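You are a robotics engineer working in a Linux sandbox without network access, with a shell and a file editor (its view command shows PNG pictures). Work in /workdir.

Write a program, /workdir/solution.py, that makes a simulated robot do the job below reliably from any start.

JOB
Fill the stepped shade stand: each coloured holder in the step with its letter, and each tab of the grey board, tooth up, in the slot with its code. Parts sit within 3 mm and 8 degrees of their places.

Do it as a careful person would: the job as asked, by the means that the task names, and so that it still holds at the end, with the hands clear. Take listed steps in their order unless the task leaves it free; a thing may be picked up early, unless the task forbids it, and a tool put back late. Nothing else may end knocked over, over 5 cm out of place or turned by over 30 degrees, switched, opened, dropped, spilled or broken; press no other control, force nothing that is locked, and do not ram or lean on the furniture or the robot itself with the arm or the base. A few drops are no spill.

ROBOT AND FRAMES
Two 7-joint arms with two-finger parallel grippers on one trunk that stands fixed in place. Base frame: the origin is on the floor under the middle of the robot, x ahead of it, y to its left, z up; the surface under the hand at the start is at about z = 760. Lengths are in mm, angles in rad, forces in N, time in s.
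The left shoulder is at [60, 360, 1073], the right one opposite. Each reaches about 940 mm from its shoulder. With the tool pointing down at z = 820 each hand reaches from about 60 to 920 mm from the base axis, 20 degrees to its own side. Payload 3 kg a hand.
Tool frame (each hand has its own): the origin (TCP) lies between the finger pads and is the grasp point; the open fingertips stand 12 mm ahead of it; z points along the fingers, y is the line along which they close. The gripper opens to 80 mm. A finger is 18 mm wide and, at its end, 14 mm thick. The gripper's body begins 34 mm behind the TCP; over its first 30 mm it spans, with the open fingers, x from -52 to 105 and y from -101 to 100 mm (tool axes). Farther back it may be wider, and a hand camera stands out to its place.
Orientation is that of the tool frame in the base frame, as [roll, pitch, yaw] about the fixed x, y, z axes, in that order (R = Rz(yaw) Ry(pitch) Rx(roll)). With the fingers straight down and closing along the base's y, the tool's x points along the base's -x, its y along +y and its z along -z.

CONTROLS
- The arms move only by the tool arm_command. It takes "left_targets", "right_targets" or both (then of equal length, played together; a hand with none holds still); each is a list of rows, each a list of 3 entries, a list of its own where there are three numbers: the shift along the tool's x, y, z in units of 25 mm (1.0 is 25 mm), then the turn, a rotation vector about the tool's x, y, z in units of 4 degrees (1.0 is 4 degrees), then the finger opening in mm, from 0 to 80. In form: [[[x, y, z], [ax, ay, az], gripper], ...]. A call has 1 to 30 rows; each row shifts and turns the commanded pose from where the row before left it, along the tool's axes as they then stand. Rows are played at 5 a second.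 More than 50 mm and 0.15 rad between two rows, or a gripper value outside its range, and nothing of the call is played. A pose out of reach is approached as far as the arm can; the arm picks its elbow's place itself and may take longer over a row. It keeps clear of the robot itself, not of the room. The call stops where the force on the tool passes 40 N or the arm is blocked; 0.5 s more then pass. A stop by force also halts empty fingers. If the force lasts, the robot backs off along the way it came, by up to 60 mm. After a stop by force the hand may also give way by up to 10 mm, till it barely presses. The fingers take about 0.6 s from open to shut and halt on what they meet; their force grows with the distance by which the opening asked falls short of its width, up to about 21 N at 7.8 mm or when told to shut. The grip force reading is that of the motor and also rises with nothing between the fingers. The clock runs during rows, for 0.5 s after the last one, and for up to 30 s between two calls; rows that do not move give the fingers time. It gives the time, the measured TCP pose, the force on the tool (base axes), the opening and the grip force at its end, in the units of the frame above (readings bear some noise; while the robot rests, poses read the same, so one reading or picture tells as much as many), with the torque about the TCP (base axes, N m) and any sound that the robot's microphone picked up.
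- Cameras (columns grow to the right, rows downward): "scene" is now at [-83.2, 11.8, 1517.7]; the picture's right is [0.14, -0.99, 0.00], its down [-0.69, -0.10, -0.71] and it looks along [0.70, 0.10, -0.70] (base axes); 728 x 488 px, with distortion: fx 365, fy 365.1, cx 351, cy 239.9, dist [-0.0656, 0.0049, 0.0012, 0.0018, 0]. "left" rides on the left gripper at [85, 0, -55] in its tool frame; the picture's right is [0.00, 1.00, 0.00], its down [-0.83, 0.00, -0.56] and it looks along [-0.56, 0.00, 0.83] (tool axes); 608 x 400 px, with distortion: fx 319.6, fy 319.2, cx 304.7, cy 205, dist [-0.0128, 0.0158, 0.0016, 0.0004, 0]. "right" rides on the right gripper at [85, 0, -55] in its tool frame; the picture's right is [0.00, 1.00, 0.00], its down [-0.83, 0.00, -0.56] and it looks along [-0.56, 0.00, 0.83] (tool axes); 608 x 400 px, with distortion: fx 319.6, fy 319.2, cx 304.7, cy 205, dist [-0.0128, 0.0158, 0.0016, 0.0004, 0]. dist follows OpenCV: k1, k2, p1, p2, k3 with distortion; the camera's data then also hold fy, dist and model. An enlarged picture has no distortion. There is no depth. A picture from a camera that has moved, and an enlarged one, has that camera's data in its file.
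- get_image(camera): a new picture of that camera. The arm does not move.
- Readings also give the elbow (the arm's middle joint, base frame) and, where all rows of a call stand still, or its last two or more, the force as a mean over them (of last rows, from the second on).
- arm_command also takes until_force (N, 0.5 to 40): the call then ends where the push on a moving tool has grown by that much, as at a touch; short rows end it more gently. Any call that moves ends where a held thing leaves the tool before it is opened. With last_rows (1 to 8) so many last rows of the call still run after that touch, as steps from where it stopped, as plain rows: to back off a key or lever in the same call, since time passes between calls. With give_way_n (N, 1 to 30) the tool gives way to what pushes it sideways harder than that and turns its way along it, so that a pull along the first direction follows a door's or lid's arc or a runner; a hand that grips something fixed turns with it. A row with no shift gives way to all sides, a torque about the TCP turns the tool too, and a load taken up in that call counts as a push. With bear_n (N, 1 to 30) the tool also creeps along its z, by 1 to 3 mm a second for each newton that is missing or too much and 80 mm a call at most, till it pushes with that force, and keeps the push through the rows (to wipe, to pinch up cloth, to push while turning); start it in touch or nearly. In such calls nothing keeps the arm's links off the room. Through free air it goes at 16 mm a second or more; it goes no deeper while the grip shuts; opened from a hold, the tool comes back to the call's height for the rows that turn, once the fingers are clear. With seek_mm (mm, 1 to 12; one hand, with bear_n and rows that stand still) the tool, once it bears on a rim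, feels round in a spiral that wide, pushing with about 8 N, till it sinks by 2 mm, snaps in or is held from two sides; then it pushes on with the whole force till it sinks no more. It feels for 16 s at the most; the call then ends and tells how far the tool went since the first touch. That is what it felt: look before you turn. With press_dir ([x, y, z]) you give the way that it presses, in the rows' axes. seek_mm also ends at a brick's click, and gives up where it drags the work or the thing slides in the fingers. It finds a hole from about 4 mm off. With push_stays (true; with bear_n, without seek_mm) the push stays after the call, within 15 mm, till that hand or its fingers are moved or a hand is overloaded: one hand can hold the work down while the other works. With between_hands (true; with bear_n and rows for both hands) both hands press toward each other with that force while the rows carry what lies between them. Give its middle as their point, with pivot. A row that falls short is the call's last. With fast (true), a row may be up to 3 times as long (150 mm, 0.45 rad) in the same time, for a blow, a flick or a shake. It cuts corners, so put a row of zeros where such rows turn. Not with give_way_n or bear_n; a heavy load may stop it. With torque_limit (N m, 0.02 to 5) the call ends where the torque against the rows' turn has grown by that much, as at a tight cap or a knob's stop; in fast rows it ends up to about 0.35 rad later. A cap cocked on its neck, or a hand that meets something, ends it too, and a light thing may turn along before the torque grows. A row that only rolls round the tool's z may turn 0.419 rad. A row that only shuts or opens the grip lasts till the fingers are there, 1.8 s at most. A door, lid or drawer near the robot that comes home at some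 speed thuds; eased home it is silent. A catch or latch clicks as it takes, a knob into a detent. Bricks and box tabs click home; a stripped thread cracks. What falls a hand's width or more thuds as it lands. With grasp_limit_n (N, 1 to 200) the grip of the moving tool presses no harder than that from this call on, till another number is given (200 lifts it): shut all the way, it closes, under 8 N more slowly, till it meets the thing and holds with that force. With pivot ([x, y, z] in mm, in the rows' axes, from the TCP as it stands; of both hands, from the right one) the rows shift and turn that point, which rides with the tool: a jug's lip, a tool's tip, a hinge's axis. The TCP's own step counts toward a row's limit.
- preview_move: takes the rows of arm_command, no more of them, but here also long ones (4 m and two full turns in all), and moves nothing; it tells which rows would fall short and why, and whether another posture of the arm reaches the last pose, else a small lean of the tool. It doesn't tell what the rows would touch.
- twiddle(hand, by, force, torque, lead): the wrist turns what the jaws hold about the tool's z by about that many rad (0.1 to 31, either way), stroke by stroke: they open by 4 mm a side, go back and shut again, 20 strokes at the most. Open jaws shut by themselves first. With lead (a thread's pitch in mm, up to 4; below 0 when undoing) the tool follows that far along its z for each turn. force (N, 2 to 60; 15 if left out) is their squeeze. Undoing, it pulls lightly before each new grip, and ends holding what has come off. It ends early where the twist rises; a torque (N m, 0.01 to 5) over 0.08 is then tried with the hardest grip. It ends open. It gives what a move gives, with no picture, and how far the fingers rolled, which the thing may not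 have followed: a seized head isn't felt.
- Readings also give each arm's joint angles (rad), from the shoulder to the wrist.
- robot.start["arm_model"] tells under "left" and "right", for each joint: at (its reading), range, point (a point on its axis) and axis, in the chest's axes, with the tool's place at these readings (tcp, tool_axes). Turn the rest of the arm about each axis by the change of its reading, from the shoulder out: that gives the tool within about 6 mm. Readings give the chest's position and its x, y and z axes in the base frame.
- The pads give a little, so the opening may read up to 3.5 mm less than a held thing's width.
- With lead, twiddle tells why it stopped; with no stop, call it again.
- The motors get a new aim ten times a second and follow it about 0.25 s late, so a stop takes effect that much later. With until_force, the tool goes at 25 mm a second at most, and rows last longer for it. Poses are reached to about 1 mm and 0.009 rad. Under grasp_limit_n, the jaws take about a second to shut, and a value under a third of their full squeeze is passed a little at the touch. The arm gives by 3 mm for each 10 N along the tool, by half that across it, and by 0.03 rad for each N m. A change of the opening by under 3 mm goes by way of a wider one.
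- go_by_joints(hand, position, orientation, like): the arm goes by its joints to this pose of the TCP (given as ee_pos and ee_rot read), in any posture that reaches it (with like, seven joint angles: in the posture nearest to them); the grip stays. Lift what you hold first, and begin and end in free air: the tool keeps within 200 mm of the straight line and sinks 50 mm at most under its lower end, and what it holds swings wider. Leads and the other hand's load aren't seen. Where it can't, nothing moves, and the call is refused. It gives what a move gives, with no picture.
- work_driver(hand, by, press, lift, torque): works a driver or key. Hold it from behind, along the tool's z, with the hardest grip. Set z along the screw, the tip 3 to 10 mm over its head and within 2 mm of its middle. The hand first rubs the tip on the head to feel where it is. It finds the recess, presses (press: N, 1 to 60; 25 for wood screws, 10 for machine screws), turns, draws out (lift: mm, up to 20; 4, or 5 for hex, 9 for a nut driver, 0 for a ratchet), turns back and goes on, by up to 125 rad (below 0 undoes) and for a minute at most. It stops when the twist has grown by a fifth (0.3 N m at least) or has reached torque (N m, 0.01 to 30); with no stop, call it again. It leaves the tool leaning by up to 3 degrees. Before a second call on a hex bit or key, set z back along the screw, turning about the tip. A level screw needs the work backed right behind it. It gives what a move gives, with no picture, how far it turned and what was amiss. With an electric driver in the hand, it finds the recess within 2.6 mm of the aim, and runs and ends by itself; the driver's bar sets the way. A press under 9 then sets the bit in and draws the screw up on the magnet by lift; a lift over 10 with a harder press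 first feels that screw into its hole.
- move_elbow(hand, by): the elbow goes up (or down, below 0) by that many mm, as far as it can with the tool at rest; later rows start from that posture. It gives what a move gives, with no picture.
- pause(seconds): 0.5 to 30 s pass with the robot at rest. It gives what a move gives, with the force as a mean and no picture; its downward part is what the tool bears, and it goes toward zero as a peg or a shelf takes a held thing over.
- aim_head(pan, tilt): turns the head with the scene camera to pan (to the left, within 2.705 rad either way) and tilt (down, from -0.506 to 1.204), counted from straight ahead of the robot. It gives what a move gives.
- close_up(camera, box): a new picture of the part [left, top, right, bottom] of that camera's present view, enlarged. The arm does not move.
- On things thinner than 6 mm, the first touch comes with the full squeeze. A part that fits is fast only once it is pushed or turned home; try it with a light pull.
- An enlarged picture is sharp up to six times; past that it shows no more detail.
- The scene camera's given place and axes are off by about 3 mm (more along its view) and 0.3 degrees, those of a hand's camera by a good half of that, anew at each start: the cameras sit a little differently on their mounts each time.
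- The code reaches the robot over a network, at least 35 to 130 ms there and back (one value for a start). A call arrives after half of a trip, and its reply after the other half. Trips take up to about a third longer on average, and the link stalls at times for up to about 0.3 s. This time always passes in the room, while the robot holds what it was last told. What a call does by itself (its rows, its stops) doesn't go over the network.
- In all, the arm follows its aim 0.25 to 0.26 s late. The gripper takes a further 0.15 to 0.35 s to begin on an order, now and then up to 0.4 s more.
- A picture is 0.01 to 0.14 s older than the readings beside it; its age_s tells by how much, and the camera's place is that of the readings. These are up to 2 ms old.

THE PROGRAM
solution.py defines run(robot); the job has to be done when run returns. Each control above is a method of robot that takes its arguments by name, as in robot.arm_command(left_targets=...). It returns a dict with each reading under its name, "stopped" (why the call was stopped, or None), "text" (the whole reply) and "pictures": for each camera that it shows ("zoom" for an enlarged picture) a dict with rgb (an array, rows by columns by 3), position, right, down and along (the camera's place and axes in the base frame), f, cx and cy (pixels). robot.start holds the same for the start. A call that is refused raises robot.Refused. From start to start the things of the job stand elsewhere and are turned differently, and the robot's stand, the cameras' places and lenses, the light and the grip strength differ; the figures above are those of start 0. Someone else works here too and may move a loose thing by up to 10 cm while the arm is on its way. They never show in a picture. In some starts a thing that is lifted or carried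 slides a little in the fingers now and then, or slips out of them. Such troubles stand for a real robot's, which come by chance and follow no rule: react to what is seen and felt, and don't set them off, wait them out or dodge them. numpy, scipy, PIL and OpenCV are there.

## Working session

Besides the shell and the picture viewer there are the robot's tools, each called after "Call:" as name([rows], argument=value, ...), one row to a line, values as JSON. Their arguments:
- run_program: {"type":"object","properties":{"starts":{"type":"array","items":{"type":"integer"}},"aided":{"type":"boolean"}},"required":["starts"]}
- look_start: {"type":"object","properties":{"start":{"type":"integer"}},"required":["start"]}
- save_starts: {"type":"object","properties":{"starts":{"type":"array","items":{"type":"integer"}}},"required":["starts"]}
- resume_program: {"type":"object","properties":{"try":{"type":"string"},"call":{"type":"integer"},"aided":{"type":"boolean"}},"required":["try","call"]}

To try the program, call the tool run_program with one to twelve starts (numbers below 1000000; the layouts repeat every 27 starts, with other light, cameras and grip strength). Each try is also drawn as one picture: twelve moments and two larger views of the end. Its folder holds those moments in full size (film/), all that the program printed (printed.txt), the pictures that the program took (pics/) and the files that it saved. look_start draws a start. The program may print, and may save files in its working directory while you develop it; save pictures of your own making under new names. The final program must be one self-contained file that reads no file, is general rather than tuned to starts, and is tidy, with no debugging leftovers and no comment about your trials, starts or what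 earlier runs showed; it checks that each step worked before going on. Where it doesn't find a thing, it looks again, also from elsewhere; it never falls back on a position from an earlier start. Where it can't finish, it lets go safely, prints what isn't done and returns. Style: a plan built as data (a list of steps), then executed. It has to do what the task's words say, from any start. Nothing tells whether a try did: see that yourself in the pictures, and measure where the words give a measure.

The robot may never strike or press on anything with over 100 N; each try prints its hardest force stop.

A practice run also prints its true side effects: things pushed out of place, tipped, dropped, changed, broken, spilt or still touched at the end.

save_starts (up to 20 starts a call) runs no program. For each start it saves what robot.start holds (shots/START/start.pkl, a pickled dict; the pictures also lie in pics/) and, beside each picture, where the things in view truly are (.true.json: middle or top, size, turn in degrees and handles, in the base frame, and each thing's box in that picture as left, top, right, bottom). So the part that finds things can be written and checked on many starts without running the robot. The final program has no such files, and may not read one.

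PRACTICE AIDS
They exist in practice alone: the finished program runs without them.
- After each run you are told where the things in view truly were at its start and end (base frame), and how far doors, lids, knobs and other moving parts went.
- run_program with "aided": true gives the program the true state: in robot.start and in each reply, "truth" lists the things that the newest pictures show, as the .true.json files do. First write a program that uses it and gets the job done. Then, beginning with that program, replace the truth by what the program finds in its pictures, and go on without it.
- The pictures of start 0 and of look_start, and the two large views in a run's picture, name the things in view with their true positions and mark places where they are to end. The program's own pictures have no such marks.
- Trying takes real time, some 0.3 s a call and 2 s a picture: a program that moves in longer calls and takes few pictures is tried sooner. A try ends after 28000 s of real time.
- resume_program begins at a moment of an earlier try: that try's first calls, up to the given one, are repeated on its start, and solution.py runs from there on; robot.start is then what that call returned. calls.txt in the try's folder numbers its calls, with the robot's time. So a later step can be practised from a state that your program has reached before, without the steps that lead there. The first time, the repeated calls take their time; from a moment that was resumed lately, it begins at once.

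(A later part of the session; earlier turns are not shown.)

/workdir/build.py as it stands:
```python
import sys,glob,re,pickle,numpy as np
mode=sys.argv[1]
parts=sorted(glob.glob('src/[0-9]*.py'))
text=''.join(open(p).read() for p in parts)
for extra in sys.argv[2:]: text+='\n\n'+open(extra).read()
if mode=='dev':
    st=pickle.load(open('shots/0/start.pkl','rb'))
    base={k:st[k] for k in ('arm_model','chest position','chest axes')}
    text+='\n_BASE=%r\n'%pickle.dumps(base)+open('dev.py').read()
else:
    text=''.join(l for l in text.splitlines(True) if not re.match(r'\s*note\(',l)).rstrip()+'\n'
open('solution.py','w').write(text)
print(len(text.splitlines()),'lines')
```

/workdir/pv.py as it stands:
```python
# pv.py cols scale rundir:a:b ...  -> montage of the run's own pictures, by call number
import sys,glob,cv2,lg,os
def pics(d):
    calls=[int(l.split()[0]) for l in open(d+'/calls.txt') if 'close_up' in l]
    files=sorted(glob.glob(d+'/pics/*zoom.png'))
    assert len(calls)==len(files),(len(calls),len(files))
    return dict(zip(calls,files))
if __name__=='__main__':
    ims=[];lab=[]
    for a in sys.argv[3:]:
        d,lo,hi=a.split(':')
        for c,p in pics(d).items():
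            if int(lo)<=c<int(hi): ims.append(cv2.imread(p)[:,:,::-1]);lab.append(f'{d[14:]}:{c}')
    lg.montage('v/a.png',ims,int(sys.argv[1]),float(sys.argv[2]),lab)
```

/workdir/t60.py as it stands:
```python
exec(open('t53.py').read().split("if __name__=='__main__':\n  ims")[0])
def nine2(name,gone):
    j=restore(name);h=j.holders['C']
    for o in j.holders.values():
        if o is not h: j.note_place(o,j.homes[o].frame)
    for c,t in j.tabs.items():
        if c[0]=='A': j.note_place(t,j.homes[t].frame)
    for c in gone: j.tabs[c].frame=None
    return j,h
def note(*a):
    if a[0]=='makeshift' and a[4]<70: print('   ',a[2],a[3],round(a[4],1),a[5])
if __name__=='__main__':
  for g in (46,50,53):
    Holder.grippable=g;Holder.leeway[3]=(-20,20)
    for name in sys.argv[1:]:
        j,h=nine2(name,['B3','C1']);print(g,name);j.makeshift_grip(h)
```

```bash
cd /workdir && for s in 2000 9015 6013 7013 8015 5011 3003 10016; do echo == $s; awk '{d=$2-p; p=$2; if ($4=="arm_command" && d>11) printf "%s(%.1f) ", $1,d}' runs/027_start$s/calls.txt; echo; done; sed -n 298,318p runs/027_start2000/calls.txt | awk '{printf "%s:%s(%.1f) ", $1,substr($4,1,5),$2-p; p=$2}'; echo; sed -n 172,192p runs/027_start9015/calls.txt | awk '{printf "%s:%s(%.1f) ", $1,substr($4,1,5),$2-p; p=$2}'; python3 pv.py 3 0.8 runs/027_start2000:296:313 runs/027_start9015:172:188
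```

```text
== 2000
308(19.0) 
== 9015
183(18.4) 
== 6013
97(12.1) 101(14.1) 
== 7013
36(11.1) 102(11.7) 117(16.8) 
== 8015
124(21.1) 
== 5011

== 3003
103(32.8) 138(29.1) 141(30.4) 153(30.0) 155(11.3) 243(11.5) 
== 10016
101(28.0) 105(27.8) 
298:arm_c(550.4) 299:close(0.0) 300:arm_c(2.7) 301:arm_c(1.1) 302:arm_c(1.6) 303:move_(1.1) 304:arm_c(2.7) 305:close(0.0) 306:arm_c(1.4) 307:arm_c(1.7) 308:arm_c(19.0) 309:arm_c(2.0) 310:arm_c(1.3) 311:arm_c(4.6) 312:close(0.0) 313:arm_c(2.5) 314:close(0.1) 315:arm_c(2.8) 316:close(0.1) 317:arm_c(8.9) 318:arm_c(0.8) 
172:arm_c(325.3) 173:close(0.1) 174:arm_c(4.7) 175:close(0.0) 176:arm_c(2.9) 177:arm_c(1.2) 178:arm_c(1.6) 179:arm_c(2.7) 180:close(0.0) 181:arm_c(1.5) 182:arm_c(1.4) 183:arm_c(18.4) 184:arm_c(2.0) 185:arm_c(1.3) 186:arm_c(5.0) 187:close(0.1) 188:arm_c(2.7) 189:close(0.0) 190:arm_c(3.9) 191:close(0.0) 192:arm_c(4.7) 
```

View /workdir/v/a.png

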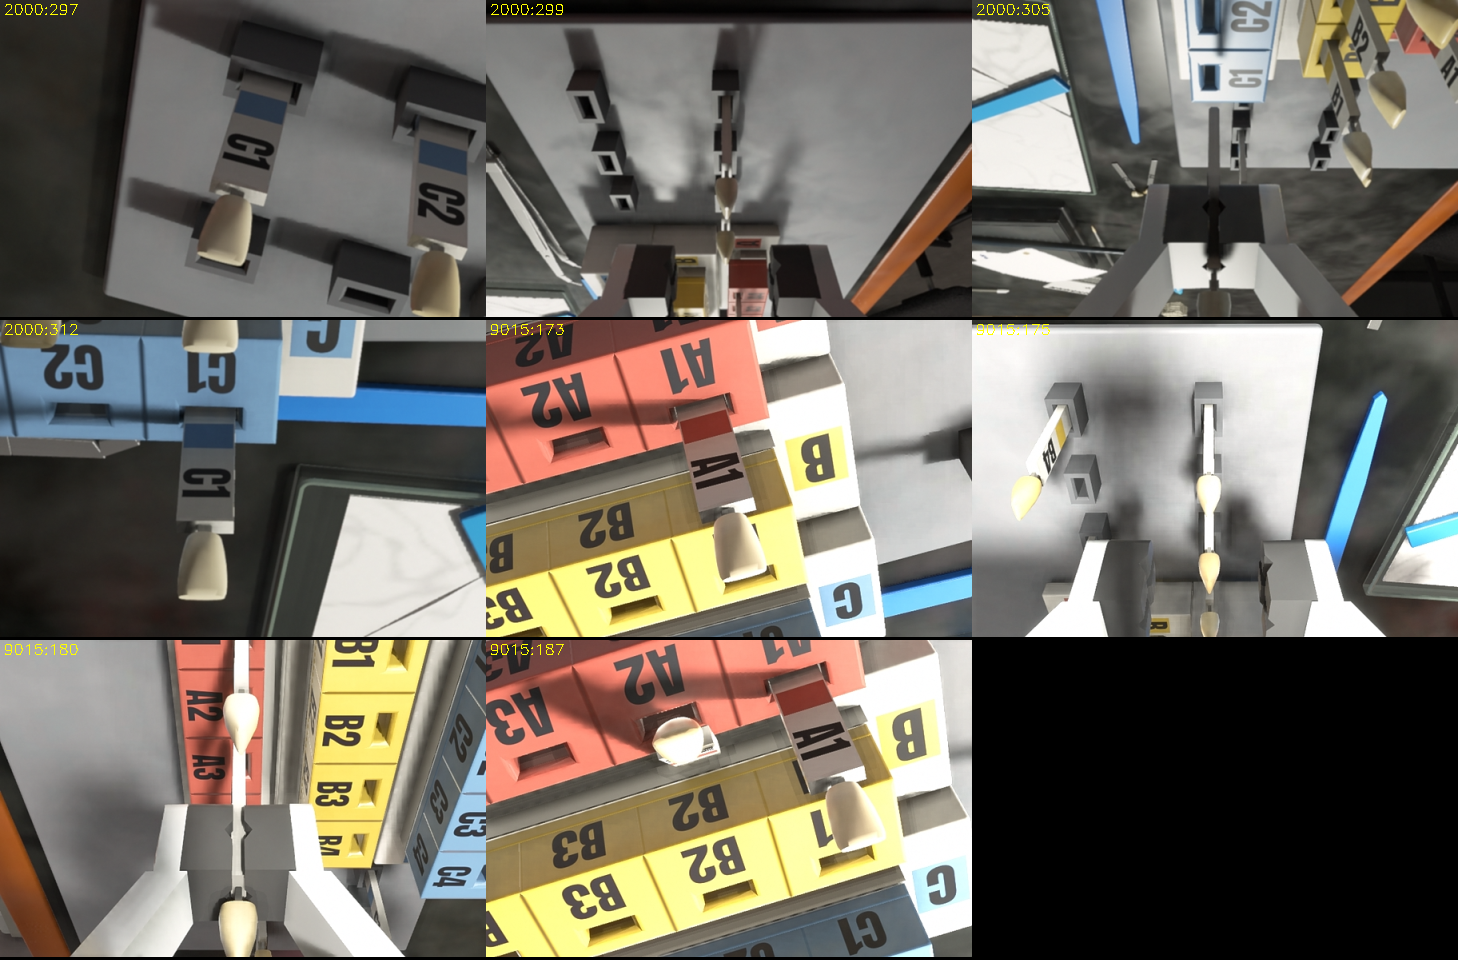

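```bash
cd /workdir && cp solution.py exp/final_026.py.bak && cat > solution.py <<'E'
def run(robot):
    s = robot.start
    print({k: v for k, v in s.items() if k.startswith("right") or k in ("stopped", "t")})
    print(s.get("text", "")[:900])
    robot.get_image(camera="right")
    robot.close_up(camera="right", box=[150, 100, 450, 300])
    robot.close_up(camera="scene", box=[300, 130, 460, 240])
E
```

```text
(no output)
```

Call:
resume_program(try="027_start4008", call=321)

```text
start 4008: the program ran to its end; ended at 624 s after 3 calls; force stops 0; side effects: sg tab a2 on the floor; picture: runs/028_start4008/film.png
truly, at the start (base frame, mm): sample tab middle [698.0, 102.0, 794.0], turned -90.0 degrees; sample tab middle [750.0, 136.0, 794.0], turned -90.0 degrees; sample tab middle [698.0, -148.0, 794.0], turned -90.0 degrees; sample tab middle [750.0, -182.0, 794.0], turned -90.0 degrees; tab holder middle [637.0, -352.0, 772.0], turned -173.0 degrees; sample tab middle [698.0, -216.0, 794.0], turned -90.0 degrees; sample tab middle [750.0, 68.0, 794.0], turned -90.0 degrees; sample tab middle [750.0, -216.0, 794.0], turned -90.0 degrees; sample tab middle [698.0, 136.0, 794.0], turned -90.0 degrees; tab holder middle [716.0, 240.0, 772.0], turned -156.0 degrees; sample tab middle [750.0, -148.0, 794.0], turned -90.0 degrees; sample tab middle [698.0, -182.0, 794.0], turned -90.0 degrees; sample tab middle [698.0, 68.0, 794.0], turned -90.0 degrees; sample tab middle [750.0, 102.0, 794.0], turned -90.0 degrees; tab holder middle [615.0, -40.0, 778.0], turned -90.0 degrees; pink flask lid middle [738.0, -393.0, 975.0], turned -90.0 degrees
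truly, at the end (base frame, mm): sample tab middle [683.0, -5.0, 801.0], turned -93.0 degrees; sample tab middle [257.0, 390.0, 3.0], turned -92.0 degrees; sample tab middle [684.0, -53.0, 801.0], turned -97.0 degrees; sample tab middle [683.0, -78.0, 801.0], turned -95.0 degrees; tab holder middle [688.0, -38.0, 788.0], turned -91.0 degrees; sample tab middle [698.0, -216.0, 794.0], turned -90.0 degrees; sample tab middle [686.0, -26.0, 801.0], turned -92.0 degrees; sample tab middle [750.0, -216.0, 794.0], turned -90.0 degrees; sample tab middle [696.0, -74.0, 810.0], turned -91.0 degrees; tab holder middle [726.0, -39.0, 799.0], turned -91.0 degrees; sample tab middle [750.0, -148.0, 794.0], turned -90.0 degrees; sample tab middle [698.0, -182.0, 794.0], turned -90.0 degrees; sample tab middle [697.0, 68.0, 794.0], turned -90.0 degrees; sample tab middle [749.0, 102.0, 794.0], turned -90.0 degrees; tab holder middle [764.0, -40.0, 810.0], turned -91.0 degrees; shade stand middle [726.0, -39.0, 785.0], turned -91.0 degrees
truly, parts that move: lamp head turns from 0 (shut) to 35 (open) degrees: -0 at the start, -0 to -0 on the way, -0 at the end; lamp button slides from 0 (shut) to 3 (open) mm: -0 at the start, -0 to -0 on the way, -0 at the end; powder jar lid turns from 0 (shut) to 170 (open) degrees: 128 at the start, 128 to 128 on the way, 128 at the end; tweezers slide lock slides from 0 (shut) to 80 (open) mm: 0 at the start, 0 to 0 on the way, 0 at the end
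{'stopped': None, 't': 623.0, 'right_ee_pos': [759.2, -0.0, 882.3], 'right_ee_rot': [3.129, 0.127, -1.562], 'right_force': [-0.1, 0.3, -0.1], 'right_moment': [0.0, 0.0, -0.03], 'right_gripper_width': 0.0, 'right_grip_force': 18.6, 'right_joint angles': [0.258, 1.007, 0.33, 1.047, -0.178, 1.075, -1.065], 'right_elbow': [357.0, -255.0, 1175.9], "right joints allow a turn about the tool's z of": [3.316, -2.793]}
t: 623.0
left_ee_pos: [380.5, 453.9, 974.3]
left_ee_rot: [3.14, -0.004, 2.354]
left_force: [0.4, -0.1, 0.1]
left_moment: [-0.03, 0.02, 0.01]
left_gripper_width: 80.1
left_grip_force: 0.0
left_joint angles: [0.234, -0.609, -0.571, 2.848, -0.421, 0.869, -0.757]
left_elbow: [-49.4, 430.9, 1371.8]
right_ee_pos: [759.2, -0.0, 882.3]
right_ee_rot: [3.129, 0.127, -1.562]
right_force: [-0.1, 0.3, -0.1]
right_moment: [0.0, 0.0, -0.03]
right_gripper_width: 0.0
right_grip_force: 18.6
right_joint angles: [0.258, 1.007, 0.33, 1.047, -0.178, 1.075, -1.065]
right_elbow: [357.0, -255.0, 1175.9]
right joints allow a turn about the tool's z of: [3.316, -2.793]
chest position: [0.1, 0.1, 1073.1]
chest axes: [[1.0, 0.0, 0.0], [0.0, 1.0, 0.0], [0.0, 0.0, 1.0]]
head pan, tilt: [-0.117, 0.757]
```

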